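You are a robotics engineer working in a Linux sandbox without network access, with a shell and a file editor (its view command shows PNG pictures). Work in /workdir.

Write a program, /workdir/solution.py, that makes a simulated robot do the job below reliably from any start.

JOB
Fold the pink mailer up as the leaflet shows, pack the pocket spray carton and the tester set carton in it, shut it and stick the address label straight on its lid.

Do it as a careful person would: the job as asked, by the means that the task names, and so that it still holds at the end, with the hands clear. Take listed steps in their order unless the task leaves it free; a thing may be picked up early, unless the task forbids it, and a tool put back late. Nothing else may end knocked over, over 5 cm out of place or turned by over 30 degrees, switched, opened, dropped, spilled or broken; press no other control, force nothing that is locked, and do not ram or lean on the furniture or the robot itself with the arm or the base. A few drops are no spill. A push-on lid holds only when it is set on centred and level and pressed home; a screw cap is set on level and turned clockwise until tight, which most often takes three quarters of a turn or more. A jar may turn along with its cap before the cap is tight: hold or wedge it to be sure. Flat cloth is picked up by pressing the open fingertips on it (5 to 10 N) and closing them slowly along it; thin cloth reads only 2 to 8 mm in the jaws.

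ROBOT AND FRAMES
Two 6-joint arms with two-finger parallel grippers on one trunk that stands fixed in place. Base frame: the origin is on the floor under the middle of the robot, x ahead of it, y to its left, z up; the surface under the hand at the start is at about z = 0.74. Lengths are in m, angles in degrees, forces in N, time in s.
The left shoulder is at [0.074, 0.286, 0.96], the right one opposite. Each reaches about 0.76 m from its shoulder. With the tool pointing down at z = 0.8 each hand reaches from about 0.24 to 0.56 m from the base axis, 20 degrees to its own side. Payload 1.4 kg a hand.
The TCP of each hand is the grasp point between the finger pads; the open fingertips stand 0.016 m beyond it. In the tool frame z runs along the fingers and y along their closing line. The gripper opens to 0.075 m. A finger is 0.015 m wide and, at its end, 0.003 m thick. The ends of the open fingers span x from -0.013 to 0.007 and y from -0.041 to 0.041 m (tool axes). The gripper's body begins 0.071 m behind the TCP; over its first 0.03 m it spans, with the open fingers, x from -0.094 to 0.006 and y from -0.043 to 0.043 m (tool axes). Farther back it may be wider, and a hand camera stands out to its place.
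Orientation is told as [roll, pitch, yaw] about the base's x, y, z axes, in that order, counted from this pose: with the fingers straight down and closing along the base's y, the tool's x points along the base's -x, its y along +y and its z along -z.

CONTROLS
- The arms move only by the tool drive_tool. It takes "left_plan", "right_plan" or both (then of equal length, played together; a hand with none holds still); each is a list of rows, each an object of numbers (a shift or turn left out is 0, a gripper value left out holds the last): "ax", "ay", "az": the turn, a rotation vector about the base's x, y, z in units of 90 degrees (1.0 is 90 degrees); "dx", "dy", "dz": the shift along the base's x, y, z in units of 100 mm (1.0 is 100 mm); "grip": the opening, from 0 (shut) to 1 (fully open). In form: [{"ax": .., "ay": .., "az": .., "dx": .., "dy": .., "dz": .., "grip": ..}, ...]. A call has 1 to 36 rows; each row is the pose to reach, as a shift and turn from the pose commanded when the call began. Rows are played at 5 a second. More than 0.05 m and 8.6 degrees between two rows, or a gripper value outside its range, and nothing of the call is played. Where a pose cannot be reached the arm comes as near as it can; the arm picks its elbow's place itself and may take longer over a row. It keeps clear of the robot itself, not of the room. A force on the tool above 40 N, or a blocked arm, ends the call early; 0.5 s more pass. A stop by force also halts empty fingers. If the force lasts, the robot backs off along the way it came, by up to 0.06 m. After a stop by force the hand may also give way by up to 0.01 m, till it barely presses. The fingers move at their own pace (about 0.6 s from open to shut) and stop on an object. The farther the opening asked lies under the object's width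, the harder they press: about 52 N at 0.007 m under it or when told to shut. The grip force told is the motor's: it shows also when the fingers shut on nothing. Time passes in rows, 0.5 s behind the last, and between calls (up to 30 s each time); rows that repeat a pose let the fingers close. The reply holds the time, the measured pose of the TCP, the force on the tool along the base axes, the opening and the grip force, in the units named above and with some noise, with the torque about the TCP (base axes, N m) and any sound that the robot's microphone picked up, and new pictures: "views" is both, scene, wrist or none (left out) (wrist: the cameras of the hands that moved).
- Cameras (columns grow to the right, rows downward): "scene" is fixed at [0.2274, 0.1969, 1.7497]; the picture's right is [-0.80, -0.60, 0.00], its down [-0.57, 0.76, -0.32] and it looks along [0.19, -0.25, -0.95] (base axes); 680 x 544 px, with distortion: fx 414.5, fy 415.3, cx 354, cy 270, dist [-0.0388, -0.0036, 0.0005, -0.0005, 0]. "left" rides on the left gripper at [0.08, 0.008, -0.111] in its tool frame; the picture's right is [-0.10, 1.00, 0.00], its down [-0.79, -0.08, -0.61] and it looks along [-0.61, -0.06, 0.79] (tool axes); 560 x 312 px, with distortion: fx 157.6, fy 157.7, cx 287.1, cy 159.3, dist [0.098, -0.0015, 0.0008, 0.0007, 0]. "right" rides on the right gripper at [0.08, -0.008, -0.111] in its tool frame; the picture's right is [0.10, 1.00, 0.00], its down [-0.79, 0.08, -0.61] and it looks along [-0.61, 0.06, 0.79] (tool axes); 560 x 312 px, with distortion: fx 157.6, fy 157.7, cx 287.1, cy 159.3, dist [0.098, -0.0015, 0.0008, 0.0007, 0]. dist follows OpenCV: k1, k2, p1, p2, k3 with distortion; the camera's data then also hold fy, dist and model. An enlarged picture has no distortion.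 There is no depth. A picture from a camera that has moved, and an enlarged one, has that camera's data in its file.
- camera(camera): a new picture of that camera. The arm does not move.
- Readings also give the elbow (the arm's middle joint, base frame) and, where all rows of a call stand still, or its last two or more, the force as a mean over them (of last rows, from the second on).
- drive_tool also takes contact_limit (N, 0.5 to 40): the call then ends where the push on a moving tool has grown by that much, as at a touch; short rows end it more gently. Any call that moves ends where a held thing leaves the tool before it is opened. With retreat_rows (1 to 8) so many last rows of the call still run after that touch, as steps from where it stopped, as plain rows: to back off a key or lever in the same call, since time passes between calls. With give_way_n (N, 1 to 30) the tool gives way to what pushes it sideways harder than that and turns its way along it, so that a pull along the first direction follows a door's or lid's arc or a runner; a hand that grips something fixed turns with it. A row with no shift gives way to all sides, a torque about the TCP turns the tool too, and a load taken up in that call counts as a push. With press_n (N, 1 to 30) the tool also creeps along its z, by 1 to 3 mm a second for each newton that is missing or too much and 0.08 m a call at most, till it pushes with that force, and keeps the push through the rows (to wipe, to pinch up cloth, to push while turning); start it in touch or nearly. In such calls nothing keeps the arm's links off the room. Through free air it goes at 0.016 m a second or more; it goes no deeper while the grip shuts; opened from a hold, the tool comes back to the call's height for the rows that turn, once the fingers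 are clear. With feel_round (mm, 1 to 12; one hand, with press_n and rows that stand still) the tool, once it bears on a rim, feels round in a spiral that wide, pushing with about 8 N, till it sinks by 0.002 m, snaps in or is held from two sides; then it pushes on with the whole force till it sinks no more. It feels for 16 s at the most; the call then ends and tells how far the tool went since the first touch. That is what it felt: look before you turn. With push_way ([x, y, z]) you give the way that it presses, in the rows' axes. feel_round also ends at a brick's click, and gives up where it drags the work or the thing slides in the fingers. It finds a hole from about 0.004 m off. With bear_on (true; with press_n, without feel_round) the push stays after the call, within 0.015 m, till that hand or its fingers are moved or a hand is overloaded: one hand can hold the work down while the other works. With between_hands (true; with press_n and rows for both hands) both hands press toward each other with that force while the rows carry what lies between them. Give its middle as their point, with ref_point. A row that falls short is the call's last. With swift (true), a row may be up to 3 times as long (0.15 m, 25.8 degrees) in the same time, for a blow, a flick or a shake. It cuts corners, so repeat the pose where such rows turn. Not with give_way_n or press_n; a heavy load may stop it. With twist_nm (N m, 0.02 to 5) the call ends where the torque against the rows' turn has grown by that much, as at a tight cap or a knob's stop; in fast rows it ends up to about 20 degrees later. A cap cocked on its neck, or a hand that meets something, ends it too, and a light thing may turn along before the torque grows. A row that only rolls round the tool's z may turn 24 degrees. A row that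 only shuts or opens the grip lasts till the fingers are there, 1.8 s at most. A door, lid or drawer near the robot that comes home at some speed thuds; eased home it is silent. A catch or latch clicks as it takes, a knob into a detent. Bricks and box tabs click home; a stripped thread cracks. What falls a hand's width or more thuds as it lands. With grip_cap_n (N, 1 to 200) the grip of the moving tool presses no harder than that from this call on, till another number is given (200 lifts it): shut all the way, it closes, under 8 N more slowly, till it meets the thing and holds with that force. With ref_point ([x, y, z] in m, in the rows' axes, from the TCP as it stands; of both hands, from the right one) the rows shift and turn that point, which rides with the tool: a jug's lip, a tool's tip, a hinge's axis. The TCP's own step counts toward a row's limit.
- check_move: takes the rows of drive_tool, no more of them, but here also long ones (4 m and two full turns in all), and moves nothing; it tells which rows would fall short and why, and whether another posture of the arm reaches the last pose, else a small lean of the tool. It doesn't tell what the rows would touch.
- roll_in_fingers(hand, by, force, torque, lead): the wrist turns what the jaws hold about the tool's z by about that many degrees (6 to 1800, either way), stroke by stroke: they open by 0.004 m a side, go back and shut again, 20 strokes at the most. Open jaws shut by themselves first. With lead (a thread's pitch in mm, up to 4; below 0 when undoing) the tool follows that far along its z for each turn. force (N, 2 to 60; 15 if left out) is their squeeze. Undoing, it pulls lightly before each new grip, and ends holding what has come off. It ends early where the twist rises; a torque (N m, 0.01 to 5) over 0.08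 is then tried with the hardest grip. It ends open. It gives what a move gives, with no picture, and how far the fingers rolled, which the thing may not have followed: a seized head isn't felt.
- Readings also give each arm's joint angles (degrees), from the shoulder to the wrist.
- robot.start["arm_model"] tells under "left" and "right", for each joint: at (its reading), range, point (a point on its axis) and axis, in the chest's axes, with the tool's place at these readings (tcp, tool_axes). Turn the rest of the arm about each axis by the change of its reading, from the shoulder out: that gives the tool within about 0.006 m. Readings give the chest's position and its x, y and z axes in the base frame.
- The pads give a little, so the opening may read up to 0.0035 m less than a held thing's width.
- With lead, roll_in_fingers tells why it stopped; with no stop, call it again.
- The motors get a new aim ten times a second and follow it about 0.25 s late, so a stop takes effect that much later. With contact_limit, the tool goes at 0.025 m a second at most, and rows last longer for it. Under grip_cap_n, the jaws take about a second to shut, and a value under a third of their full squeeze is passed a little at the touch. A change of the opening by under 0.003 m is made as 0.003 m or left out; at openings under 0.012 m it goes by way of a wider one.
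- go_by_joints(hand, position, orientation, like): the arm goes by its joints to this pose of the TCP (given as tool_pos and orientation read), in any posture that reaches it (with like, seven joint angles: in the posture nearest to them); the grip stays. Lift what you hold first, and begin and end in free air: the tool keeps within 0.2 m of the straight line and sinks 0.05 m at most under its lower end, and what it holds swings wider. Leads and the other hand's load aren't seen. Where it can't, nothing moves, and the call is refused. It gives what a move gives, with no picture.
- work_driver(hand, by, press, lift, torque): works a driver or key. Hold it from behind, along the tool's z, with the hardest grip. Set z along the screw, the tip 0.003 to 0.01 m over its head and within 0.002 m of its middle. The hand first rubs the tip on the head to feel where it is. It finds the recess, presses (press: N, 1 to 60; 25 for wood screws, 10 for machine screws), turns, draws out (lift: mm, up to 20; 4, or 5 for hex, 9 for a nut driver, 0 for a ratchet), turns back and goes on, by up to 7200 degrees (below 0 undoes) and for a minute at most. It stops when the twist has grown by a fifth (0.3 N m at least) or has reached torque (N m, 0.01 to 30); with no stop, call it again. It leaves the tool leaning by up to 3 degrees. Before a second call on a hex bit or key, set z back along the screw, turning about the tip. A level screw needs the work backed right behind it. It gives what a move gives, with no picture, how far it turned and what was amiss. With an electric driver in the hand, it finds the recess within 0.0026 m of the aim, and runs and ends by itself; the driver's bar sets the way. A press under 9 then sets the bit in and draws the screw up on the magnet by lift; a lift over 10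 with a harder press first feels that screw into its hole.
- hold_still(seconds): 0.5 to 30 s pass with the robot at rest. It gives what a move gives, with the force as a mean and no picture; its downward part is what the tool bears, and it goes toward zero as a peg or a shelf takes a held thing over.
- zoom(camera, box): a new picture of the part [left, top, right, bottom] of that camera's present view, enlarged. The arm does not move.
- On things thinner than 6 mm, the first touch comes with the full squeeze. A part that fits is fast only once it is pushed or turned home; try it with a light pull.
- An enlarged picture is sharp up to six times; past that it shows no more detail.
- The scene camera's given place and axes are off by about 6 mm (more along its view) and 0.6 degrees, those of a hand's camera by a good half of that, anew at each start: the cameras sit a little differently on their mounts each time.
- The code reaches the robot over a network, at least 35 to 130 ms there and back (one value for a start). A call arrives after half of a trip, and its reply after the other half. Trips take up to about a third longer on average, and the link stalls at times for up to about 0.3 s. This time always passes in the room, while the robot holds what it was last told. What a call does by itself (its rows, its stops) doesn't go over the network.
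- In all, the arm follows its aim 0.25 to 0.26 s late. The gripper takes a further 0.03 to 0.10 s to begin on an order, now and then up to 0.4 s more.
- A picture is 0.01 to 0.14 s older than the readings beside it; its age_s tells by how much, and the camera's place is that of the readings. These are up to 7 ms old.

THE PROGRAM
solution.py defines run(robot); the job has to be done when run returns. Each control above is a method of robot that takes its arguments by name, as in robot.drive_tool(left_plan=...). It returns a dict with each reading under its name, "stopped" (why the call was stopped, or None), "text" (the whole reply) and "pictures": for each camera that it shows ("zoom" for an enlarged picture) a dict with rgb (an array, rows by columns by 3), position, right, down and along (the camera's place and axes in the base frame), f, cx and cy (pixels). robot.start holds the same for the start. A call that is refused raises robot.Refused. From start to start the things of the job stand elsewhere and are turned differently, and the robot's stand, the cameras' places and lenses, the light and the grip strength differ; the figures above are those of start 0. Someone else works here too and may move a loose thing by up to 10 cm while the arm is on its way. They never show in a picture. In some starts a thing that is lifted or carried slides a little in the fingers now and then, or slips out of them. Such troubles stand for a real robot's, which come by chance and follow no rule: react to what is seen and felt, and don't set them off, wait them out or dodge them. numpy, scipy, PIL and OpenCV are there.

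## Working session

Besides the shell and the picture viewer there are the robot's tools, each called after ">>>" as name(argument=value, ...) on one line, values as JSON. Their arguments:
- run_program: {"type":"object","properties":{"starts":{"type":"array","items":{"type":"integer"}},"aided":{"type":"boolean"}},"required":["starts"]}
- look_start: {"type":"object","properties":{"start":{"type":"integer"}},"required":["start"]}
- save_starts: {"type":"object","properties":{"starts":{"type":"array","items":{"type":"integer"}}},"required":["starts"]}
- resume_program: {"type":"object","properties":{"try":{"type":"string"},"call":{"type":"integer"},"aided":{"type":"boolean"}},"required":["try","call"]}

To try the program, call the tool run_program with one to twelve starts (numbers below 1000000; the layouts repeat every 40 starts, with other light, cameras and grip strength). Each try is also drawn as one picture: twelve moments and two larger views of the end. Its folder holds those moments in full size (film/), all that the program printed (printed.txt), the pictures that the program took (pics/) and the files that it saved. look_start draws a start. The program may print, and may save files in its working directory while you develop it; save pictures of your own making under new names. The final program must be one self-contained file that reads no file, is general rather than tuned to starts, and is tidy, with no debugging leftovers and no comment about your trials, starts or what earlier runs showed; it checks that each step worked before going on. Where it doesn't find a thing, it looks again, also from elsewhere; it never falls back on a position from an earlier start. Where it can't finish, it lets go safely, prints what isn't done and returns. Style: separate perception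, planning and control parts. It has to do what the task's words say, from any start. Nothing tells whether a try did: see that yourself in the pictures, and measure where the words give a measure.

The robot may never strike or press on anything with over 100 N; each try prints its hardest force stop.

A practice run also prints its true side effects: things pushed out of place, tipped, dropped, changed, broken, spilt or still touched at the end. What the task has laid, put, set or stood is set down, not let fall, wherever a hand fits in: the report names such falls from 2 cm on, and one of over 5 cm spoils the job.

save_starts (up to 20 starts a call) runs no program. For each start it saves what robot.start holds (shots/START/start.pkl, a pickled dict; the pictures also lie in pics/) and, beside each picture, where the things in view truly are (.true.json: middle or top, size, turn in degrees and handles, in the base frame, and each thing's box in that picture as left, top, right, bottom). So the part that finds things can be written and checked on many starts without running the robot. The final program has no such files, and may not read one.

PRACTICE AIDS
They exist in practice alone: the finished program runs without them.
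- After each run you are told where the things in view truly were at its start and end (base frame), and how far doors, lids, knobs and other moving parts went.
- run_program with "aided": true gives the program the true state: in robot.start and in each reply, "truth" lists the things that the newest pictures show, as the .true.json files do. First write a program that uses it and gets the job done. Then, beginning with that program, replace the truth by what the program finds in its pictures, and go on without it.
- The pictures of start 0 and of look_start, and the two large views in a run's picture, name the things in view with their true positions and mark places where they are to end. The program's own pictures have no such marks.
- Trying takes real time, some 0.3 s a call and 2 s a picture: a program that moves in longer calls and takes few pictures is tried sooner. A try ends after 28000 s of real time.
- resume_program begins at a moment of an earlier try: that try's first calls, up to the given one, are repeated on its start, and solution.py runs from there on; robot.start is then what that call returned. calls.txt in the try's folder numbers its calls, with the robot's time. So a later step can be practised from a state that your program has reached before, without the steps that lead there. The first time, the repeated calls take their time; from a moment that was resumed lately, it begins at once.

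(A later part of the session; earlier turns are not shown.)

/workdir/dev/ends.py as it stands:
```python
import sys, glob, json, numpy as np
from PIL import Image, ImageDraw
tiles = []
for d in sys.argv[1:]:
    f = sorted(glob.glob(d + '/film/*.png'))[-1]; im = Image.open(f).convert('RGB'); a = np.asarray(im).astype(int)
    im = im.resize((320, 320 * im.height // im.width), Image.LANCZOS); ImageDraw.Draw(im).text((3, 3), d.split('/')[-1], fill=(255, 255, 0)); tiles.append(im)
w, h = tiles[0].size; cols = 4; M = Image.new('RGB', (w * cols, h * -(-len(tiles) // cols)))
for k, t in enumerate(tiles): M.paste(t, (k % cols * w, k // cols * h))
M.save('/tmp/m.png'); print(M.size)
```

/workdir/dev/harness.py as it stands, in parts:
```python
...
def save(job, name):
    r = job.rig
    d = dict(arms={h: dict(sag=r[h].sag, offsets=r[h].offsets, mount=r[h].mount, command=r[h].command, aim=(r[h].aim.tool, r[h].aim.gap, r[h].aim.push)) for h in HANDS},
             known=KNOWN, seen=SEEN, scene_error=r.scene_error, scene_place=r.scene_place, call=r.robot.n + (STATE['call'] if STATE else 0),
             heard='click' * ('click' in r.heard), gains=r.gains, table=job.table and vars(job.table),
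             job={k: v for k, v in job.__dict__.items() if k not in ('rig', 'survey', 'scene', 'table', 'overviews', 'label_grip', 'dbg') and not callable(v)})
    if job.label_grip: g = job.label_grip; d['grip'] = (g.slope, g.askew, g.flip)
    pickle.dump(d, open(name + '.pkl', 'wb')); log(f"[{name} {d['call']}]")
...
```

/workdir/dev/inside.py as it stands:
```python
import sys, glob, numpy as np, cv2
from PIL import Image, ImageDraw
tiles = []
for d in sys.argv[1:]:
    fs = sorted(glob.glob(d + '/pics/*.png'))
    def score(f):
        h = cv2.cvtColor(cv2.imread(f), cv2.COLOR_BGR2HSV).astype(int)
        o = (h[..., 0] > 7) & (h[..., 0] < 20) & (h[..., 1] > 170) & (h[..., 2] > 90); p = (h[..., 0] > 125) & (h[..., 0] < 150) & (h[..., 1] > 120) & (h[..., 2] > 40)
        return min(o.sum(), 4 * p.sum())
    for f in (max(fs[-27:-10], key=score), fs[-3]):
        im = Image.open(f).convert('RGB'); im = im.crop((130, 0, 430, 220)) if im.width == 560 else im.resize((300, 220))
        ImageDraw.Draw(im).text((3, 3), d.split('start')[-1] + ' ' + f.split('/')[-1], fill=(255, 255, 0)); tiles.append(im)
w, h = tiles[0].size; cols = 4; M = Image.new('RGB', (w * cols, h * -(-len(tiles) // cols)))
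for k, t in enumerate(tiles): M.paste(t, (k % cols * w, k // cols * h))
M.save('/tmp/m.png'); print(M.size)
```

>>> run_program(starts=[37,277,300,301,302,303,304,305,306,307,308], aided=false)

```text
start 37: the program ran to its end; ended at 1206 s after 560 calls; force stops 0; side effects: none; picture: runs/225_start37/film.png
truly, at the start (base frame, m): pink mailer middle [0.398, 0.037, 0.741], turned -159.0 degrees; pocket spray carton middle [0.276, 0.302, 0.749], turned -86.0 degrees; pink mailer inside top [0.399, 0.033, 0.742], turned -159.0 degrees; tester set carton middle [0.532, 0.3, 0.748], turned -74.0 degrees; address label middle [0.243, -0.268, 0.815], turned -83.0 degrees; pink mailer right wall top middle [0.259, -0.016, 0.741], turned to -0.0 degrees (shut 90.0, open 0.0); pink mailer right inner wall middle [0.23, -0.027, 0.741], turned to -0.0 degrees (shut 90.0, open 0.0); pink mailer right outer wall middle [0.289, -0.005, 0.741], turned to -0.0 degrees (shut 90.0, open 0.0); pink mailer right back ear middle [0.326, -0.075, 0.741], turned to 0.0 degrees (shut 90.0, open 0.0); pink mailer right front ear middle [0.27, 0.073, 0.741], turned to -0.0 degrees (shut 90.0, open 0.0); pink mailer front wall middle [0.369, 0.111, 0.741], turned to 0.0 degrees (shut 90.0, open 0.0); pink mailer right lid wing middle [0.362, -0.148, 0.741], turned to 0.0 degrees (shut 90.0, open 0.0); pink mailer back wall middle [0.426, -0.039, 0.741], turned to -0.0 degrees (shut 90.0, open 0.0); pink mailer left front ear middle [0.469, 0.148, 0.741], turned to -0.0 degrees (shut 90.0, open 0.0); label feeder middle [0.286, -0.263, 0.777], turned -83.0 degrees; pink mailer lid middle [0.454, -0.113, 0.741], turned to -0.0 degrees (shut 90.0, open 0.0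)
truly, at the end (base frame, m): pink mailer middle [0.407, 0.035, 0.741], turned -87.0 degrees; address label middle [0.414, 0.013, 0.799], turned -89.0 degrees; label feeder middle [0.286, -0.263, 0.777], turned -83.0 degrees; pink mailer left wall top middle [0.403, 0.119, 0.8], turned to 94.5 degrees (shut 90.0, open 0.0); pink mailer left front ear middle [0.373, 0.118, 0.769], turned to 89.4 degrees (shut 90.0, open 0.0); pink mailer left outer wall middle [0.402, 0.122, 0.771], turned to 89.6 degrees (shut 90.0, open 0.0); pink mailer left inner wall middle [0.403, 0.116, 0.771], turned to 84.8 degrees (shut 90.0, open 0.0); pink mailer left lid wing middle [0.404, 0.108, 0.777], turned to 102.2 degrees (shut 90.0, open 0.0)
truly, parts that move: pink mailer right wall top turns from 90 (shut) to 0 (open) degrees: -0 at the start, -0 to 94.7 on the way, 94.2 at the end; pink mailer right inner wall turns from 90 (shut) to 0 (open) degrees: -0 at the start, -0 to 110.3 on the way, 85 at the end; pink mailer right outer wall turns from 90 (shut) to 0 (open) degrees: -0 at the start, -0.1 to 90.4 on the way, 89.6 at the end; pink mailer right back ear turns from 90 (shut) to 0 (open) degrees: 0 at the start, -6.9 to 140.4 on the way, 89.5 at the end; pink mailer right front ear turns from 90 (shut) to 0 (open) degrees: -0 at the start, -27.5 to 153.3 on the way, 89.4 at the end; pink mailer front wall turns from 90 (shut) to 0 (open) degrees: 0 at the start, 0 to 147.5 on the way, 89.4 at the end; pink mailer right lid wing turns from 90 (shut) to 0 (open) degrees: 0 at the start, 0 to 158.2 on the way, 93.6 at the end; pink mailer back wall turns from 90 (shut) to 0 (open) degrees: -0 at the start, -0.1 to 139.5 on the way, 91 at the end

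start 277: the program ran to its end; ended at 1178 s after 522 calls; force stops 0; side effects: none; picture: runs/225_start277/film.png
truly, at the start (base frame, m): pink mailer middle [0.398, 0.037, 0.741], turned -159.0 degrees; pocket spray carton middle [0.276, 0.302, 0.749], turned -86.0 degrees; pink mailer inside top [0.399, 0.033, 0.742], turned -159.0 degrees; tester set carton middle [0.532, 0.3, 0.748], turned -74.0 degrees; address label middle [0.243, -0.268, 0.815], turned -83.0 degrees; pink mailer right wall top middle [0.259, -0.016, 0.741], turned to -0.0 degrees (shut 90.0, open 0.0); pink mailer right inner wall middle [0.23, -0.027, 0.741], turned to -0.0 degrees (shut 90.0, open 0.0); pink mailer right outer wall middle [0.289, -0.005, 0.741], turned to -0.0 degrees (shut 90.0, open 0.0); pink mailer right back ear middle [0.326, -0.075, 0.741], turned to 0.0 degrees (shut 90.0, open 0.0); pink mailer right front ear middle [0.27, 0.073, 0.741], turned to -0.0 degrees (shut 90.0, open 0.0); pink mailer right lid wing middle [0.362, -0.148, 0.741], turned to 0.0 degrees (shut 90.0, open 0.0); pink mailer front wall middle [0.369, 0.111, 0.741], turned to 0.0 degrees (shut 90.0, open 0.0); pink mailer back wall middle [0.426, -0.039, 0.741], turned to -0.0 degrees (shut 90.0, open 0.0); pink mailer left front ear middle [0.469, 0.148, 0.741], turned to -0.0 degrees (shut 90.0, open 0.0); label feeder middle [0.286, -0.263, 0.777], turned -83.0 degrees; pink mailer lid middle [0.454, -0.113, 0.741], turned to -0.0 degrees (shut 90.0, open 0.0)
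truly, at the end (base frame, m): pink mailer middle [0.392, 0.04, 0.741], turned -84.0 degrees; address label middle [0.399, 0.024, 0.799], turned -81.0 degrees; label feeder middle [0.286, -0.263, 0.777], turned -83.0 degrees; pink mailer left wall top middle [0.384, 0.125, 0.8], turned to 83.7 degrees (shut 90.0, open 0.0); pink mailer left outer wall middle [0.384, 0.127, 0.771], turned to 89.6 degrees (shut 90.0, open 0.0); pink mailer left front ear middle [0.355, 0.122, 0.769], turned to 89.4 degrees (shut 90.0, open 0.0); pink mailer left inner wall middle [0.384, 0.121, 0.772], turned to 95.6 degrees (shut 90.0, open 0.0); pink mailer left lid wing middle [0.386, 0.113, 0.777], turned to 102.1 degrees (shut 90.0, open 0.0)
truly, parts that move: pink mailer right wall top turns from 90 (shut) to 0 (open) degrees: -0 at the start, -0 to 96.7 on the way, 87.9 at the end; pink mailer right inner wall turns from 90 (shut) to 0 (open) degrees: -0 at the start, -0 to 109.6 on the way, 91.4 at the end; pink mailer right outer wall turns from 90 (shut) to 0 (open) degrees: -0 at the start, -0 to 90.4 on the way, 89.5 at the end; pink mailer right back ear turns from 90 (shut) to 0 (open) degrees: 0 at the start, -4.4 to 144 on the way, 89.5 at the end; pink mailer right front ear turns from 90 (shut) to 0 (open) degrees: -0 at the start, -22.3 to 142 on the way, 89.4 at the end; pink mailer right lid wing turns from 90 (shut) to 0 (open) degrees: 0 at the start, 0 to 162.2 on the way, 96 at the end; pink mailer front wall turns from 90 (shut) to 0 (open) degrees: 0 at the start, 0 to 145.7 on the way, 89.3 at the end; pink mailer back wall turns from 90 (shut) to 0 (open) degrees: -0 at the start, -0.3 to 138.2 on the way, 91.1 at the end

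start 300: the program ran to its end; ended at 1183 s after 532 calls; force stops 0; side effects: none; picture: runs/225_start300/film.png
truly, at the start (base frame, m): pink mailer middle [0.364, -0.098, 0.741], turned -79.0 degrees; pocket spray carton middle [0.269, 0.249, 0.749], turned -125.0 degrees; pink mailer inside top [0.368, -0.098, 0.742], turned -79.0 degrees; tester set carton middle [0.389, 0.21, 0.748], turned -13.0 degrees; address label middle [0.468, -0.338, 0.815], turned -81.0 degrees; pink mailer right front ear middle [0.306, -0.218, 0.741], turned to -0.0 degrees (shut 90.0, open 0.0); pink mailer right outer wall middle [0.385, -0.213, 0.741], turned to -0.0 degrees (shut 90.0, open 0.0); pink mailer right wall top middle [0.391, -0.244, 0.741], turned to -0.0 degrees (shut 90.0, open 0.0); pink mailer right inner wall middle [0.397, -0.275, 0.741], turned to -0.0 degrees (shut 90.0, open 0.0); pink mailer left inner wall middle [0.331, 0.078, 0.741], turned to -0.0 degrees (shut 90.0, open 0.0); pink mailer front wall middle [0.285, -0.113, 0.741], turned to 0.0 degrees (shut 90.0, open 0.0); pink mailer left wall top middle [0.337, 0.048, 0.741], turned to -0.0 degrees (shut 90.0, open 0.0); pink mailer right back ear middle [0.461, -0.189, 0.741], turned to 0.0 degrees (shut 90.0, open 0.0); pink mailer left outer wall middle [0.342, 0.016, 0.741], turned to -0.0 degrees (shut 90.0, open 0.0); pink mailer left front ear middle [0.267, -0.008, 0.741], turned to -0.0 degrees (shut 90.0, open 0.0); pink mailer left back ear middle [0.422, 0.021, 0.741], turned to 0.0 degrees (shut 90.0, open 0.0)
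truly, at the end (base frame, m): pink mailer middle [0.398, 0.017, 0.741], turned -93.0 degrees; address label middle [0.401, -0.003, 0.799], turned -93.0 degrees; label feeder middle [0.51, -0.331, 0.777], turned -81.0 degrees; pink mailer left wall top middle [0.402, 0.102, 0.8], turned to 94.4 degrees (shut 90.0, open 0.0)
truly, parts that move: pink mailer right front ear turns from 90 (shut) to 0 (open) degrees: -0 at the start, -14.4 to 142.4 on the way, 89.4 at the end; pink mailer right outer wall turns from 90 (shut) to 0 (open) degrees: -0 at the start, -0 to 90.2 on the way, 89.6 at the end; pink mailer right wall top turns from 90 (shut) to 0 (open) degrees: -0 at the start, -0 to 94.2 on the way, 93.9 at the end; pink mailer right inner wall turns from 90 (shut) to 0 (open) degrees: -0 at the start, -0 to 109.3 on the way, 85.3 at the end; pink mailer left inner wall turns from 90 (shut) to 0 (open) degrees: -0 at the start, -0 to 110 on the way, 84.8 at the end; pink mailer front wall turns from 90 (shut) to 0 (open) degrees: 0 at the start, 0 to 143.1 on the way, 89.4 at the end; pink mailer left wall top turns from 90 (shut) to 0 (open) degrees: -0 at the start, -0 to 95.1 on the way, 94.4 at the end; pink mailer right back ear turns from 90 (shut) to 0 (open) degrees: 0 at the start, -3.5 to 146.3 on the way, 89.5 at the end

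start 301: the program ran to its end; ended at 1200 s after 528 calls; force stops 0; side effects: none; picture: runs/225_start301/film.png
truly, at the start (base frame, m): pink mailer middle [0.244, 0.033, 0.741], turned -56.0 degrees; pocket spray carton middle [0.308, 0.349, 0.749], turned 0.0 degrees; pink mailer inside top [0.248, 0.035, 0.742], turned -56.0 degrees; tester set carton middle [0.421, 0.337, 0.748], turned 63.0 degrees; address label middle [0.414, -0.254, 0.815], turned -63.0 degrees; pink mailer right outer wall middle [0.309, -0.064, 0.741], turned to -0.0 degrees (shut 90.0, open 0.0); pink mailer right front ear middle [0.238, -0.099, 0.741], turned to -0.0 degrees (shut 90.0, open 0.0); pink mailer right wall top middle [0.327, -0.09, 0.741], turned to -0.0 degrees (shut 90.0, open 0.0); pink mailer right inner wall middle [0.345, -0.116, 0.741], turned to -0.0 degrees (shut 90.0, open 0.0); pink mailer right back ear middle [0.369, -0.011, 0.741], turned to 0.0 degrees (shut 90.0, open 0.0); pink mailer front wall middle [0.178, -0.012, 0.741], turned to 0.0 degrees (shut 90.0, open 0.0); pink mailer left lid wing middle [0.323, 0.204, 0.741], turned to 0.0 degrees (shut 90.0, open 0.0); pink mailer back wall middle [0.311, 0.078, 0.741], turned to -0.0 degrees (shut 90.0, open 0.0); pink mailer left back ear middle [0.251, 0.166, 0.741], turned to 0.0 degrees (shut 90.0, open 0.0); pink mailer right lid wing middle [0.433, 0.04, 0.741], turned to 0.0 degrees (shut 90.0, open 0.0); pink mailer lid middle [0.377, 0.122, 0.741], turned to -0.0 degrees (shut 90.0, open 0.0)
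truly, at the end (base frame, m): pink mailer middle [0.397, 0.013, 0.741], turned -89.0 degrees; address label middle [0.403, -0.009, 0.799], turned -91.0 degrees; label feeder middle [0.453, -0.234, 0.777], turned -63.0 degrees; pink mailer left wall top middle [0.395, 0.098, 0.8], turned to 94.1 degrees (shut 90.0, open 0.0); pink mailer right wall top middle [0.4, -0.071, 0.8], turned to 92.7 degrees (shut 90.0, open 0.0)
truly, parts that move: pink mailer right outer wall turns from 90 (shut) to 0 (open) degrees: -0 at the start, -0.1 to 90 on the way, 89.5 at the end; pink mailer right front ear turns from 90 (shut) to 0 (open) degrees: -0 at the start, -13.5 to 144.2 on the way, 89.4 at the end; pink mailer right wall top turns from 90 (shut) to 0 (open) degrees: -0 at the start, -0 to 93.1 on the way, 92.7 at the end; pink mailer right inner wall turns from 90 (shut) to 0 (open) degrees: -0 at the start, -0 to 109.1 on the way, 86.6 at the end; pink mailer right back ear turns from 90 (shut) to 0 (open) degrees: 0 at the start, -6.7 to 152 on the way, 89.5 at the end; pink mailer front wall turns from 90 (shut) to 0 (open) degrees: 0 at the start, 0 to 142.7 on the way, 89.4 at the end; pink mailer left lid wing turns from 90 (shut) to 0 (open) degrees: 0 at the start, 0 to 172 on the way, 102.1 at the end; pink mailer back wall turns from 90 (shut) to 0 (open) degrees: -0 at the start, -0.1 to 139.4 on the way, 91 at the end

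start 302: the program ran to its end; ended at 1103 s after 494 calls; force stops 0; side effects: none; picture: runs/225_start302/film.png
truly, at the start (base frame, m): pink mailer middle [0.366, -0.153, 0.741], turned -18.0 degrees; pocket spray carton middle [0.289, 0.189, 0.749], turned 170.0 degrees; pink mailer inside top [0.368, -0.15, 0.742], turned -18.0 degrees; tester set carton middle [0.223, 0.081, 0.748], turned -145.0 degrees; address label middle [0.364, -0.381, 0.815], turned -114.0 degrees; pink mailer front wall middle [0.341, -0.229, 0.741], turned to -0.0 degrees (shut 90.0, open 0.0); pink mailer left lid wing middle [0.323, 0.03, 0.741], turned to 0.0 degrees (shut 90.0, open 0.0); label feeder middle [0.403, -0.399, 0.777], turned -114.0 degrees; pink mailer left back ear middle [0.29, -0.045, 0.741], turned to 0.0 degrees (shut 90.0, open 0.0); pink mailer right front ear middle [0.442, -0.262, 0.741], turned to -0.0 degrees (shut 90.0, open 0.0); pink mailer left front ear middle [0.24, -0.195, 0.741], turned to -0.0 degrees (shut 90.0, open 0.0); pink mailer lid middle [0.417, -0.002, 0.741], turned to -0.0 degrees (shut 90.0, open 0.0); pink mailer right outer wall middle [0.477, -0.19, 0.741], turned to -0.0 degrees (shut 90.0, open 0.0); pink mailer left wall top middle [0.225, -0.107, 0.741], turned to -0.0 degrees (shut 90.0, open 0.0); pink mailer left inner wall middle [0.196, -0.097, 0.741], turned to -0.0 degrees (shut 90.0, open 0.0); pink mailer tuck flap middle [0.441, 0.07, 0.741], turned to -0.0 degrees (shut 90.0, open 0.0)
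truly, at the end (base frame, m): pink mailer middle [0.402, 0.009, 0.741], turned -91.0 degrees; address label middle [0.405, -0.014, 0.799], turned -91.0 degrees; label feeder middle [0.403, -0.399, 0.777], turned -114.0 degrees; pink mailer left wall top middle [0.404, 0.093, 0.8], turned to 83.4 degrees (shut 90.0, open 0.0)
truly, parts that move: pink mailer front wall turns from 90 (shut) to 0 (open) degrees: -0 at the start, -0 to 143.4 on the way, 89.3 at the end; pink mailer left lid wing turns from 90 (shut) to 0 (open) degrees: 0 at the start, 0 to 170.4 on the way, 101.1 at the end; pink mailer left back ear turns from 90 (shut) to 0 (open) degrees: 0 at the start, -3.5 to 132.9 on the way, 89.5 at the end; pink mailer right front ear turns from 90 (shut) to 0 (open) degrees: -0 at the start, -15 to 139.6 on the way, 89.4 at the end; pink mailer left front ear turns from 90 (shut) to 0 (open) degrees: -0 at the start, -15 to 140.7 on the way, 89.4 at the end; pink mailer lid turns from 90 (shut) to 0 (open) degrees: -0 at the start, -16 to 91.5 on the way, 91.4 at the end; pink mailer right outer wall turns from 90 (shut) to 0 (open) degrees: -0 at the start, -0 to 89.9 on the way, 89.6 at the end; pink mailer left wall top turns from 90 (shut) to 0 (open) degrees: -0 at the start, -0.1 to 97.5 on the way, 83.4 at the end

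start 303: the program ran to its end; ended at 1075 s after 469 calls; force stops 0; side effects: none; picture: runs/225_start303/film.png
truly, at the start (base frame, m): pink mailer middle [0.5, -0.052, 0.741], turned 18.0 degrees; pocket spray carton middle [0.458, 0.268, 0.749], turned 168.0 degrees; pink mailer inside top [0.499, -0.048, 0.742], turned 18.0 degrees; tester set carton middle [0.602, 0.285, 0.748], turned -173.0 degrees; address label middle [0.43, -0.359, 0.815], turned -106.0 degrees; pink mailer tuck flap middle [0.428, 0.172, 0.741], turned to -0.0 degrees (shut 90.0, open 0.0); pink mailer left lid wing middle [0.357, 0.071, 0.741], turned to 0.0 degrees (shut 90.0, open 0.0); pink mailer lid middle [0.451, 0.1, 0.741], turned to -0.0 degrees (shut 90.0, open 0.0); pink mailer left inner wall middle [0.329, -0.107, 0.741], turned to -0.0 degrees (shut 90.0, open 0.0); pink mailer left wall top middle [0.359, -0.097, 0.741], turned to -0.0 degrees (shut 90.0, open 0.0); pink mailer left outer wall middle [0.389, -0.087, 0.741], turned to -0.0 degrees (shut 90.0, open 0.0); pink mailer left front ear middle [0.423, -0.159, 0.741], turned to -0.0 degrees (shut 90.0, open 0.0); pink mailer left back ear middle [0.375, -0.009, 0.741], turned to 0.0 degrees (shut 90.0, open 0.0); pink mailer back wall middle [0.475, 0.025, 0.741], turned to -0.0 degrees (shut 90.0, open 0.0); pink mailer right lid wing middle [0.545, 0.131, 0.741], turned to 0.0 degrees (shut 90.0, open 0.0); pink mailer right back ear middle [0.577, 0.056, 0.741], turned to 0.0 degrees (shut 90.0, open 0.0)
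truly, at the end (base frame, m): pink mailer middle [0.397, 0.0, 0.741], turned -94.0 degrees; address label middle [0.398, -0.021, 0.799], turned -94.0 degrees; label feeder middle [0.471, -0.371, 0.777], turned -106.0 degrees
truly, parts that move: pink mailer tuck flap turns from 90 (shut) to 0 (open) degrees: -0 at the start, -5.3 to 115 on the way, 88.1 at the end; pink mailer left lid wing turns from 90 (shut) to 0 (open) degrees: 0 at the start, -0.2 to 170.2 on the way, 101 at the end; pink mailer lid turns from 90 (shut) to 0 (open) degrees: -0 at the start, -15.6 to 91.5 on the way, 91.5 at the end; pink mailer left inner wall turns from 90 (shut) to 0 (open) degrees: -0 at the start, -0.1 to 106.6 on the way, 95.1 at the end; pink mailer left wall top turns from 90 (shut) to 0 (open) degrees: -0 at the start, -0.1 to 99.2 on the way, 84.1 at the end; pink mailer left outer wall turns from 90 (shut) to 0 (open) degrees: -0 at the start, -0 to 90.4 on the way, 89.6 at the end; pink mailer left front ear turns from 90 (shut) to 0 (open) degrees: -0 at the start, -23.5 to 139 on the way, 89.4 at the end; pink mailer left back ear turns from 90 (shut) to 0 (open) degrees: 0 at the start, -3 to 140.7 on the way, 89.5 at the end

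start 304: the program ran to its end; ended at 1123 s after 511 calls; force stops 0; side effects: none; picture: runs/225_start304/film.png
truly, at the start (base frame, m): pink mailer middle [0.26, -0.013, 0.741], turned -85.0 degrees; pocket spray carton middle [0.276, 0.345, 0.749], turned 131.0 degrees; pink mailer inside top [0.264, -0.013, 0.742], turned -85.0 degrees; tester set carton middle [0.52, 0.22, 0.748], turned 4.0 degrees; address label middle [0.4, -0.334, 0.815], turned -60.0 degrees; pink mailer left back ear middle [0.328, 0.1, 0.741], turned to 0.0 degrees (shut 90.0, open 0.0); pink mailer left lid wing middle [0.41, 0.1, 0.741], turned to 0.0 degrees (shut 90.0, open 0.0); pink mailer left inner wall middle [0.243, 0.166, 0.741], turned to -0.0 degrees (shut 90.0, open 0.0); pink mailer left wall top middle [0.246, 0.135, 0.741], turned to -0.0 degrees (shut 90.0, open 0.0); pink mailer left outer wall middle [0.249, 0.103, 0.741], turned to -0.0 degrees (shut 90.0, open 0.0); pink mailer right outer wall middle [0.271, -0.129, 0.741], turned to -0.0 degrees (shut 90.0, open 0.0); pink mailer right front ear middle [0.192, -0.127, 0.741], turned to -0.0 degrees (shut 90.0, open 0.0); pink mailer right wall top middle [0.274, -0.161, 0.741], turned to -0.0 degrees (shut 90.0, open 0.0); pink mailer right back ear middle [0.349, -0.112, 0.741], turned to 0.0 degrees (shut 90.0, open 0.0); pink mailer front wall middle [0.18, -0.021, 0.741], turned to -0.0 degrees (shut 90.0, open 0.0); pink mailer right inner wall middle [0.277, -0.192, 0.741], turned to -0.0 degrees (shut 90.0, open 0.0)
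truly, at the end (base frame, m): pink mailer middle [0.364, -0.026, 0.741], turned -86.0 degrees; address label middle [0.366, -0.045, 0.799], turned -87.0 degrees; label feeder middle [0.438, -0.313, 0.777], turned -60.0 degrees; pink mailer right wall top middle [0.369, -0.111, 0.799], turned to 95.3 degrees (shut 90.0, open 0.0); pink mailer right outer wall middle [0.37, -0.113, 0.771], turned to 89.6 degrees (shut 90.0, open 0.0); pink mailer right inner wall middle [0.369, -0.107, 0.771], turned to 84.0 degrees (shut 90.0, open 0.0); pink mailer right lid wing middle [0.369, -0.099, 0.776], turned to 100.7 degrees (shut 90.0, open 0.0)
truly, parts that move: pink mailer left back ear turns from 90 (shut) to 0 (open) degrees: 0 at the start, -5.5 to 143 on the way, 89.5 at the end; pink mailer left lid wing turns from 90 (shut) to 0 (open) degrees: 0 at the start, 0 to 170.2 on the way, 101.1 at the end; pink mailer left inner wall turns from 90 (shut) to 0 (open) degrees: -0 at the start, -0 to 108.7 on the way, 95.3 at the end; pink mailer left wall top turns from 90 (shut) to 0 (open) degrees: -0 at the start, -0 to 99.3 on the way, 84 at the end; pink mailer left outer wall turns from 90 (shut) to 0 (open) degrees: -0 at the start, -0 to 89.9 on the way, 89.6 at the end; pink mailer right outer wall turns from 90 (shut) to 0 (open) degrees: -0 at the start, -0 to 90.4 on the way, 89.6 at the end; pink mailer right front ear turns from 90 (shut) to 0 (open) degrees: -0 at the start, -22.9 to 135.4 on the way, 89.4 at the end; pink mailer right wall top turns from 90 (shut) to 0 (open) degrees: -0 at the start, -0 to 95.6 on the way, 95.3 at the end

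start 305: the program ran to its end; ended at 1156 s after 504 calls; force stops 0; side effects: none; picture: runs/225_start305/film.png
truly, at the start (base frame, m): pink mailer middle [0.483, -0.034, 0.741], turned 9.0 degrees; pocket spray carton middle [0.401, 0.292, 0.749], turned 49.0 degrees; pink mailer inside top [0.482, -0.03, 0.742], turned 9.0 degrees; tester set carton middle [0.622, 0.24, 0.748], turned 25.0 degrees; address label middle [0.377, -0.313, 0.815], turned -82.0 degrees; pink mailer left lid wing middle [0.361, 0.109, 0.741], turned to 0.0 degrees (shut 90.0, open 0.0); pink mailer tuck flap middle [0.447, 0.199, 0.741], turned to -0.0 degrees (shut 90.0, open 0.0); pink mailer lid middle [0.458, 0.124, 0.741], turned to -0.0 degrees (shut 90.0, open 0.0); pink mailer left inner wall middle [0.305, -0.062, 0.741], turned to -0.0 degrees (shut 90.0, open 0.0); pink mailer left back ear middle [0.366, 0.028, 0.741], turned to 0.0 degrees (shut 90.0, open 0.0); pink mailer left wall top middle [0.336, -0.057, 0.741], turned to -0.0 degrees (shut 90.0, open 0.0); pink mailer left outer wall middle [0.368, -0.052, 0.741], turned to -0.0 degrees (shut 90.0, open 0.0); pink mailer back wall middle [0.471, 0.046, 0.741], turned to -0.0 degrees (shut 90.0, open 0.0); pink mailer left front ear middle [0.39, -0.128, 0.741], turned to -0.0 degrees (shut 90.0, open 0.0); pink mailer right lid wing middle [0.556, 0.14, 0.741], turned to 0.0 degrees (shut 90.0, open 0.0); pink mailer right back ear middle [0.576, 0.061, 0.741], turned to 0.0 degrees (shut 90.0, open 0.0)
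truly, at the end (base frame, m): pink mailer middle [0.413, -0.001, 0.741], turned -92.0 degrees; address label middle [0.42, -0.024, 0.799], turned -92.0 degrees; label feeder middle [0.419, -0.307, 0.777], turned -82.0 degrees; pink mailer left wall top middle [0.416, 0.083, 0.8], turned to 94.6 degrees (shut 90.0, open 0.0)
truly, parts that move: pink mailer left lid wing turns from 90 (shut) to 0 (open) degrees: 0 at the start, -0.2 to 172 on the way, 102.1 at the end; pink mailer tuck flap turns from 90 (shut) to 0 (open) degrees: -0 at the start, -12.7 to 114.9 on the way, 88.1 at the end; pink mailer lid turns from 90 (shut) to 0 (open) degrees: -0 at the start, -13.2 to 91.5 on the way, 91.5 at the end; pink mailer left inner wall turns from 90 (shut) to 0 (open) degrees: -0 at the start, -0 to 108.8 on the way, 84.6 at the end; pink mailer left back ear turns from 90 (shut) to 0 (open) degrees: 0 at the start, -4.2 to 152.4 on the way, 89.5 at the end; pink mailer left wall top turns from 90 (shut) to 0 (open) degrees: -0 at the start, -0 to 98.1 on the way, 94.6 at the end; pink mailer left outer wall turns from 90 (shut) to 0 (open) degrees: -0 at the start, -0 to 89.9 on the way, 89.6 at the end; pink mailer back wall turns from 90 (shut) to 0 (open) degrees: -0 at the start, -0.1 to 138 on the way, 91 at the end

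start 306: the program ran to its end; ended at 1217 s after 543 calls; force stops 0; side effects: none; picture: runs/225_start306/film.png
truly, at the start (base frame, m): pink mailer middle [0.416, -0.021, 0.741], turned -159.0 degrees; pocket spray carton middle [0.302, 0.334, 0.749], turned -2.0 degrees; pink mailer inside top [0.417, -0.025, 0.742], turned -159.0 degrees; tester set carton middle [0.371, 0.182, 0.748], turned 162.0 degrees; address label middle [0.243, -0.269, 0.815], turned -84.0 degrees; pink mailer front wall middle [0.388, 0.054, 0.741], turned to 0.0 degrees (shut 90.0, open 0.0); pink mailer right front ear middle [0.288, 0.015, 0.741], turned to -0.0 degrees (shut 90.0, open 0.0); pink mailer right inner wall middle [0.247, -0.085, 0.741], turned to -0.0 degrees (shut 90.0, open 0.0); pink mailer right wall top middle [0.277, -0.074, 0.741], turned to -0.0 degrees (shut 90.0, open 0.0); pink mailer left front ear middle [0.488, 0.09, 0.741], turned to -0.0 degrees (shut 90.0, open 0.0); pink mailer right outer wall middle [0.307, -0.062, 0.741], turned to -0.0 degrees (shut 90.0, open 0.0); pink mailer right back ear middle [0.344, -0.133, 0.741], turned to 0.0 degrees (shut 90.0, open 0.0); label feeder middle [0.285, -0.265, 0.777], turned -84.0 degrees; pink mailer left outer wall middle [0.525, 0.02, 0.741], turned to -0.0 degrees (shut 90.0, open 0.0); pink mailer right lid wing middle [0.38, -0.206, 0.741], turned to 0.0 degrees (shut 90.0, open 0.0); pink mailer back wall middle [0.444, -0.097, 0.741], turned to -0.0 degrees (shut 90.0, open 0.0)
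truly, at the end (base frame, m): address label middle [0.406, -0.022, 0.799], turned -92.0 degrees; label feeder middle [0.285, -0.265, 0.777], turned -84.0 degrees
truly, parts that move: pink mailer front wall turns from 90 (shut) to 0 (open) degrees: 0 at the start, 0 to 144.9 on the way, 89.4 at the end; pink mailer right front ear turns from 90 (shut) to 0 (open) degrees: -0 at the start, -20.1 to 143.2 on the way, 89.4 at the end; pink mailer right inner wall turns from 90 (shut) to 0 (open) degrees: -0 at the start, -0 to 109.1 on the way, 83.9 at the end; pink mailer right wall top turns from 90 (shut) to 0 (open) degrees: -0 at the start, -0.1 to 98.1 on the way, 95.3 at the end; pink mailer left front ear turns from 90 (shut) to 0 (open) degrees: -0 at the start, -20.1 to 137.7 on the way, 89.4 at the end; pink mailer right outer wall turns from 90 (shut) to 0 (open) degrees: -0 at the start, -0 to 90.2 on the way, 89.6 at the end; pink mailer right back ear turns from 90 (shut) to 0 (open) degrees: 0 at the start, -5.2 to 152 on the way, 89.5 at the end; pink mailer left outer wall turns from 90 (shut) to 0 (open) degrees: -0 at the start, -0 to 89.9 on the way, 89.6 at the end

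start 307: the program ran to its end; ended at 1120 s after 516 calls; force stops 0; side effects: none; picture: runs/225_start307/film.png
truly, at the start (base frame, m): pink mailer middle [0.302, 0.029, 0.741], turned -91.0 degrees; pocket spray carton middle [0.359, 0.295, 0.749], turned -60.0 degrees; pink mailer inside top [0.306, 0.029, 0.742], turned -91.0 degrees; tester set carton middle [0.491, 0.245, 0.748], turned 108.0 degrees; address label middle [0.411, -0.364, 0.815], turned -61.0 degrees; pink mailer right outer wall middle [0.3, -0.087, 0.741], turned to -0.0 degrees (shut 90.0, open 0.0); pink mailer right front ear middle [0.221, -0.076, 0.741], turned to -0.0 degrees (shut 90.0, open 0.0); pink mailer right wall top middle [0.3, -0.119, 0.741], turned to -0.0 degrees (shut 90.0, open 0.0); pink mailer right inner wall middle [0.299, -0.151, 0.741], turned to -0.0 degrees (shut 90.0, open 0.0); pink mailer left outer wall middle [0.303, 0.146, 0.741], turned to -0.0 degrees (shut 90.0, open 0.0); pink mailer left wall top middle [0.304, 0.178, 0.741], turned to -0.0 degrees (shut 90.0, open 0.0); pink mailer right back ear middle [0.379, -0.078, 0.741], turned to 0.0 degrees (shut 90.0, open 0.0); pink mailer front wall middle [0.222, 0.03, 0.741], turned to -0.0 degrees (shut 90.0, open 0.0); pink mailer left inner wall middle [0.304, 0.209, 0.741], turned to -0.0 degrees (shut 90.0, open 0.0); pink mailer left front ear middle [0.224, 0.137, 0.741], turned to -0.0 degrees (shut 90.0, open 0.0); pink mailer left back ear middle [0.382, 0.135, 0.741], turned to 0.0 degrees (shut 90.0, open 0.0)
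truly, at the end (base frame, m): pink mailer middle [0.361, -0.012, 0.741], turned -81.0 degrees; address label middle [0.366, -0.031, 0.799], turned -81.0 degrees; label feeder middle [0.449, -0.343, 0.777], turned -61.0 degrees; pink mailer right wall top middle [0.374, -0.096, 0.8], turned to 91.0 degrees (shut 90.0, open 0.0); pink mailer right outer wall middle [0.374, -0.099, 0.771], turned to 89.5 degrees (shut 90.0, open 0.0); pink mailer right inner wall middle [0.373, -0.093, 0.771], turned to 88.3 degrees (shut 90.0, open 0.0); pink mailer right lid wing middle [0.373, -0.084, 0.776], turned to 102.0 degrees (shut 90.0, open 0.0)
truly, parts that move: pink mailer right outer wall turns from 90 (shut) to 0 (open) degrees: -0 at the start, -0.1 to 90.4 on the way, 89.5 at the end; pink mailer right front ear turns from 90 (shut) to 0 (open) degrees: -0 at the start, -16.3 to 139.1 on the way, 89.4 at the end; pink mailer right wall top turns from 90 (shut) to 0 (open) degrees: -0 at the start, -0 to 94.4 on the way, 91 at the end; pink mailer right inner wall turns from 90 (shut) to 0 (open) degrees: -0 at the start, -0 to 109.5 on the way, 88.3 at the end; pink mailer left outer wall turns from 90 (shut) to 0 (open) degrees: -0 at the start, -0 to 90.3 on the way, 89.5 at the end; pink mailer left wall top turns from 90 (shut) to 0 (open) degrees: -0 at the start, -0 to 98.9 on the way, 85.5 at the end; pink mailer right back ear turns from 90 (shut) to 0 (open) degrees: 0 at the start, -4.6 to 150.4 on the way, 89.5 at the end; pink mailer front wall turns from 90 (shut) to 0 (open) degrees: -0 at the start, -0 to 143.6 on the way, 89.4 at the end

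start 308: the program ran to its end; ended at 1208 s after 598 calls; force stops 0; side effects: none; picture: runs/225_start308/film.png
truly, at the start (base frame, m): pink mailer middle [0.465, -0.128, 0.741], turned -104.0 degrees; pocket spray carton middle [0.349, 0.185, 0.749], turned 156.0 degrees; pink mailer inside top [0.469, -0.129, 0.742], turned -104.0 degrees; tester set carton middle [0.565, 0.138, 0.748], turned 167.0 degrees; address label middle [0.372, -0.464, 0.815], turned -72.0 degrees; pink mailer right front ear middle [0.362, -0.212, 0.741], turned to -0.0 degrees (shut 90.0, open 0.0); pink mailer front wall middle [0.387, -0.108, 0.741], turned to 0.0 degrees (shut 90.0, open 0.0); pink mailer right outer wall middle [0.436, -0.241, 0.741], turned to -0.0 degrees (shut 90.0, open 0.0); pink mailer right wall top middle [0.428, -0.272, 0.741], turned to -0.0 degrees (shut 90.0, open 0.0); pink mailer right inner wall middle [0.42, -0.303, 0.741], turned to -0.0 degrees (shut 90.0, open 0.0); pink mailer right back ear middle [0.515, -0.251, 0.741], turned to 0.0 degrees (shut 90.0, open 0.0); pink mailer left front ear middle [0.415, -0.006, 0.741], turned to -0.0 degrees (shut 90.0, open 0.0); pink mailer back wall middle [0.543, -0.148, 0.741], turned to -0.0 degrees (shut 90.0, open 0.0); pink mailer left outer wall middle [0.494, -0.015, 0.741], turned to -0.0 degrees (shut 90.0, open 0.0); label feeder middle [0.413, -0.451, 0.777], turned -72.0 degrees; pink mailer right lid wing middle [0.596, -0.264, 0.741], turned to 0.0 degrees (shut 90.0, open 0.0)
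truly, at the end (base frame, m): pink mailer middle [0.345, -0.232, 0.078], turned -43.0 degrees; pocket spray carton middle [0.399, 0.214, 0.749], turned 178.0 degrees; pink mailer inside top [0.344, -0.233, 0.074], turned -43.0 degrees; tester set carton middle [0.581, 0.207, 0.748], turned 121.0 degrees; address label middle [0.372, -0.464, 0.815], turned -72.0 degrees; label feeder middle [0.413, -0.451, 0.777], turned -72.0 degrees
truly, parts that move: pink mailer right front ear turns from 90 (shut) to 0 (open) degrees: -0 at the start, -23.8 to 138.6 on the way, 89.4 at the end; pink mailer front wall turns from 90 (shut) to 0 (open) degrees: 0 at the start, 0 to 146.2 on the way, 89.9 at the end; pink mailer right outer wall turns from 90 (shut) to 0 (open) degrees: -0 at the start, -0.1 to 89.9 on the way, 89.5 at the end; pink mailer right wall top turns from 90 (shut) to 0 (open) degrees: -0 at the start, -0 to 96.9 on the way, 96.7 at the end; pink mailer right inner wall turns from 90 (shut) to 0 (open) degrees: -0 at the start, -0 to 110.6 on the way, 82.7 at the end; pink mailer right back ear turns from 90 (shut) to 0 (open) degrees: 0 at the start, -4.5 to 150.2 on the way, 89.5 at the end; pink mailer left front ear turns from 90 (shut) to 0 (open) degrees: -0 at the start, -23.8 to 135.6 on the way, 89.4 at the end; pink mailer back wall turns from 90 (shut) to 0 (open) degrees: -0 at the start, -0.2 to 138.4 on the way, 91.2 at the end
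Stopped: the mailer is not where it was. Not done: packing the cartons, shutting the lid, sticking on the label.
```

```bash
cd /workdir; cmp solution.py final_225.py && echo same; ls runs/225_start308 runs/225_start308/film runs/225_start308/pics | head -120; cat runs/225_start308/printed.txt; wc -l runs/225_start308/calls.txt
```

```text
same
runs/225_start308:
calls.txt
film
film.png
pics
printed.txt
solution.py

runs/225_start308/film:
00_0s.png
01_45s.png
02_103s.png
03_160s.png
04_228s.png
05_339s.png
06_488s.png
07_609s.png
08_754s.png
09_896s.png
10_1068s.png
11_1208s.png

runs/225_start308/pics:
000_left.json
000_left.png
000_right.json
000_right.png
000_scene.json
000_scene.png
006_scene.json
006_scene.png
007_zoom.json
007_zoom.png
011_left.json
011_left.png
014_left.json
014_left.png
021_right.json
021_right.png
025_right.json
025_right.png
031_scene.json
031_scene.png
035_right.json
035_right.png
038_scene.json
038_scene.png
039_scene.json
039_scene.png
064_scene.json
064_scene.png
065_scene.json
065_scene.png
069_left.json
069_left.png
072_left.json
072_left.png
075_left.json
075_left.png
079_left.json
079_left.png
092_left.json
092_left.png
114_scene.json
114_scene.png
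115_scene.json
115_scene.png
116_scene.json
116_scene.png
117_zoom.json
117_zoom.png
120_left.json
120_left.png
121_zoom.json
121_zoom.png
125_left.json
125_left.png
128_left.json
128_left.png
131_left.json
131_left.png
132_zoom.json
132_zoom.png
136_left.json
136_left.png
142_right.json
142_right.png
143_zoom.json
143_zoom.png
146_right.json
146_right.png
150_right.json
150_right.png
153_right.json
153_right.png
154_zoom.json
154_zoom.png
158_right.json
158_right.png
161_scene.json
161_scene.png
164_right.json
164_right.png
167_right.json
167_right.png
172_left.json
172_left.png
190_scene.json
190_scene.png
191_zoom.json
191_zoom.png
194_right.json
194_right.png
201_left.json
201_left.png
205_left.json
205_left.png
210_right.json
210_right.png
235_scene.json
Stopped: the mailer is not where it was. Not done: packing the cartons, shutting the lid, sticking on the label.
598 runs/225_start308/calls.txt
```

View /workdir/runs/225_start308/film.png

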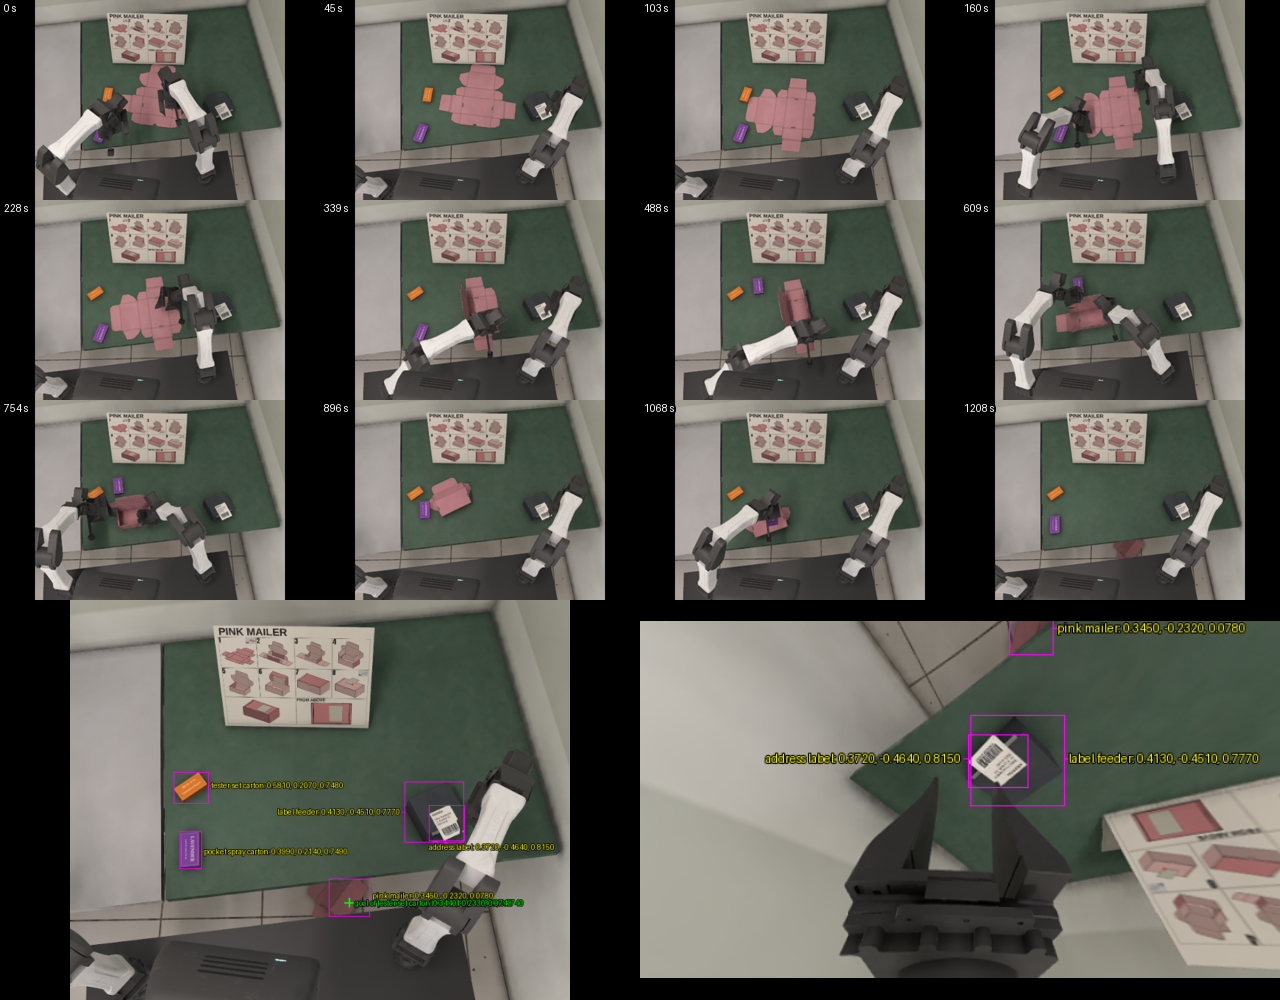

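```bash
cd /workdir; ls runs/225_start308/pics/*.png | sed 's/.*\///' | tr '\n' ' '; echo; awk 'NR>=380' runs/225_start308/calls.txt | cut -c1-110 | grep -n -v "drive_tool\|check_move" | head -90
```

```text
000_left.png 000_right.png 000_scene.png 006_scene.png 007_zoom.png 011_left.png 014_left.png 021_right.png 025_right.png 031_scene.png 035_right.png 038_scene.png 039_scene.png 064_scene.png 065_scene.png 069_left.png 072_left.png 075_left.png 079_left.png 092_left.png 114_scene.png 115_scene.png 116_scene.png 117_zoom.png 120_left.png 121_zoom.png 125_left.png 128_left.png 131_left.png 132_zoom.png 136_left.png 142_right.png 143_zoom.png 146_right.png 150_right.png 153_right.png 154_zoom.png 158_right.png 161_scene.png 164_right.png 167_right.png 172_left.png 190_scene.png 191_zoom.png 194_right.png 201_left.png 205_left.png 210_right.png 235_scene.png 236_zoom.png 239_right.png 240_scene.png 245_left.png 248_left.png 251_left.png 254_left.png 266_left.png 273_left.png 276_left.png 283_right.png 291_right.png 297_left.png 301_left.png 306_right.png 314_right.png 317_right.png 321_right.png 338_right.png 342_right.png 348_scene.png 354_right.png 357_right.png 363_left.png 371_left.png 375_left.png 382_left.png 386_left.png 390_left.png 408_left.png 416_left.png 419_left.png 428_left.png 435_left.png 438_left.png 441_left.png 444_left.png 451_left.png 455_left.png 458_scene.png 461_left.png 464_left.png 478_left.png 482_scene.png 485_left.png 488_left.png 491_left.png 498_left.png 501_left.png 509_left.png 512_left.png 519_left.png 522_left.png 529_left.png 533_left.png 540_left.png 543_scene.png 546_left.png 549_left.png 552_left.png 559_left.png 562_left.png 569_left.png 573_left.png 577_left.png 580_left.png 583_scene.png 586_left.png 589_left.png 601_left.png 604_scene.png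 607_left.png 610_left.png 613_left.png 616_left.png 623_left.png 626_left.png 630_left.png 633_left.png 636_scene.png 639_left.png 
4:383 794.9 s camera
11:390 809.1 s camera
14:393 811.8 s camera
17:396 814.9 s camera
20:399 817.7 s camera
27:406 834.5 s camera
30:409 842.9 s camera
33:412 849.5 s camera
36:415 854.1 s camera
39:418 861.9 s camera
53:432 888.5 s camera
56:435 896.3 s camera
59:438 900.6 s camera
62:441 907.5 s camera
65:444 912.8 s camera
72:451 929.9 s camera
75:454 932.3 s camera
82:461 951.2 s camera
85:464 953.7 s camera
92:471 972.6 s camera
95:474 975.1 s camera
102:481 994.1 s camera
105:484 996.5 s camera
112:491 1006.2 s camera
115:494 1013.5 s camera
118:497 1017.8 s camera
121:500 1026.1 s camera
124:503 1032.9 s camera
131:510 1046.3 s camera
134:513 1048.9 s camera
140:519 1063.2 s go_by_joints
141:520 1063.3 s camera
144:523 1068.0 s camera
147:526 1075.0 s go_by_joints
148:527 1075.1 s camera
151:530 1080.6 s camera
154:533 1088.4 s camera
157:536 1093.3 s camera
160:539 1099.9 s camera
172:551 1122.0 s camera
175:554 1129.7 s camera
178:557 1134.0 s camera
181:560 1140.3 s camera
184:563 1146.5 s camera
187:566 1149.4 s camera
193:572 1162.5 s go_by_joints
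194:573 1162.7 s camera
197:576 1167.8 s camera
200:579 1175.6 s go_by_joints
201:580 1175.7 s camera
204:583 1180.4 s camera
207:586 1188.1 s camera
210:589 1192.7 s camera
```

```bash
cd /workdir; python dev/ends.py runs/225_start* ; cp /tmp/m.png /tmp/m_ends.png; python dev/inside.py runs/225_start*; cp /tmp/m.png /tmp/m_inside.png
```

```text
(1280, 600)
(1200, 1320)
```

```bash
cd /workdir; python - <<'E'
from PIL import Image, ImageDraw
import glob
names="348_scene 354_right 357_right 363_left 371_left 375_left 382_left 386_left 390_left 408_left 416_left 419_left 428_left 435_left 438_left 441_left 444_left 451_left 455_left 458_scene".split()
W,H=400,250
m=Image.new('RGB',(W*4,H*5))
for i,n in enumerate(names):
    im=Image.open(f'runs/225_start308/pics/{n}.png').convert('RGB'); im.thumbnail((W,H)); 
    ImageDraw.Draw(im).text((3,3),n,fill=(255,255,0)); m.paste(im,((i%4)*W,(i//4)*H))
m.save('/tmp/m308a.png')
names="458_scene 482_scene 543_scene 583_scene 604_scene 636_scene".split()
m=Image.new('RGB',(520*3,416*2))
for i,n in enumerate(names):
    im=Image.open(f'runs/225_start308/pics/{n}.png').convert('RGB'); im.thumbnail((520,416)); 
    ImageDraw.Draw(im).text((3,3),n,fill=(255,255,0)); m.paste(im,((i%3)*520,(i//3)*416))
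m.save('/tmp/m308b.png')
E
```

```text
(no output)
```

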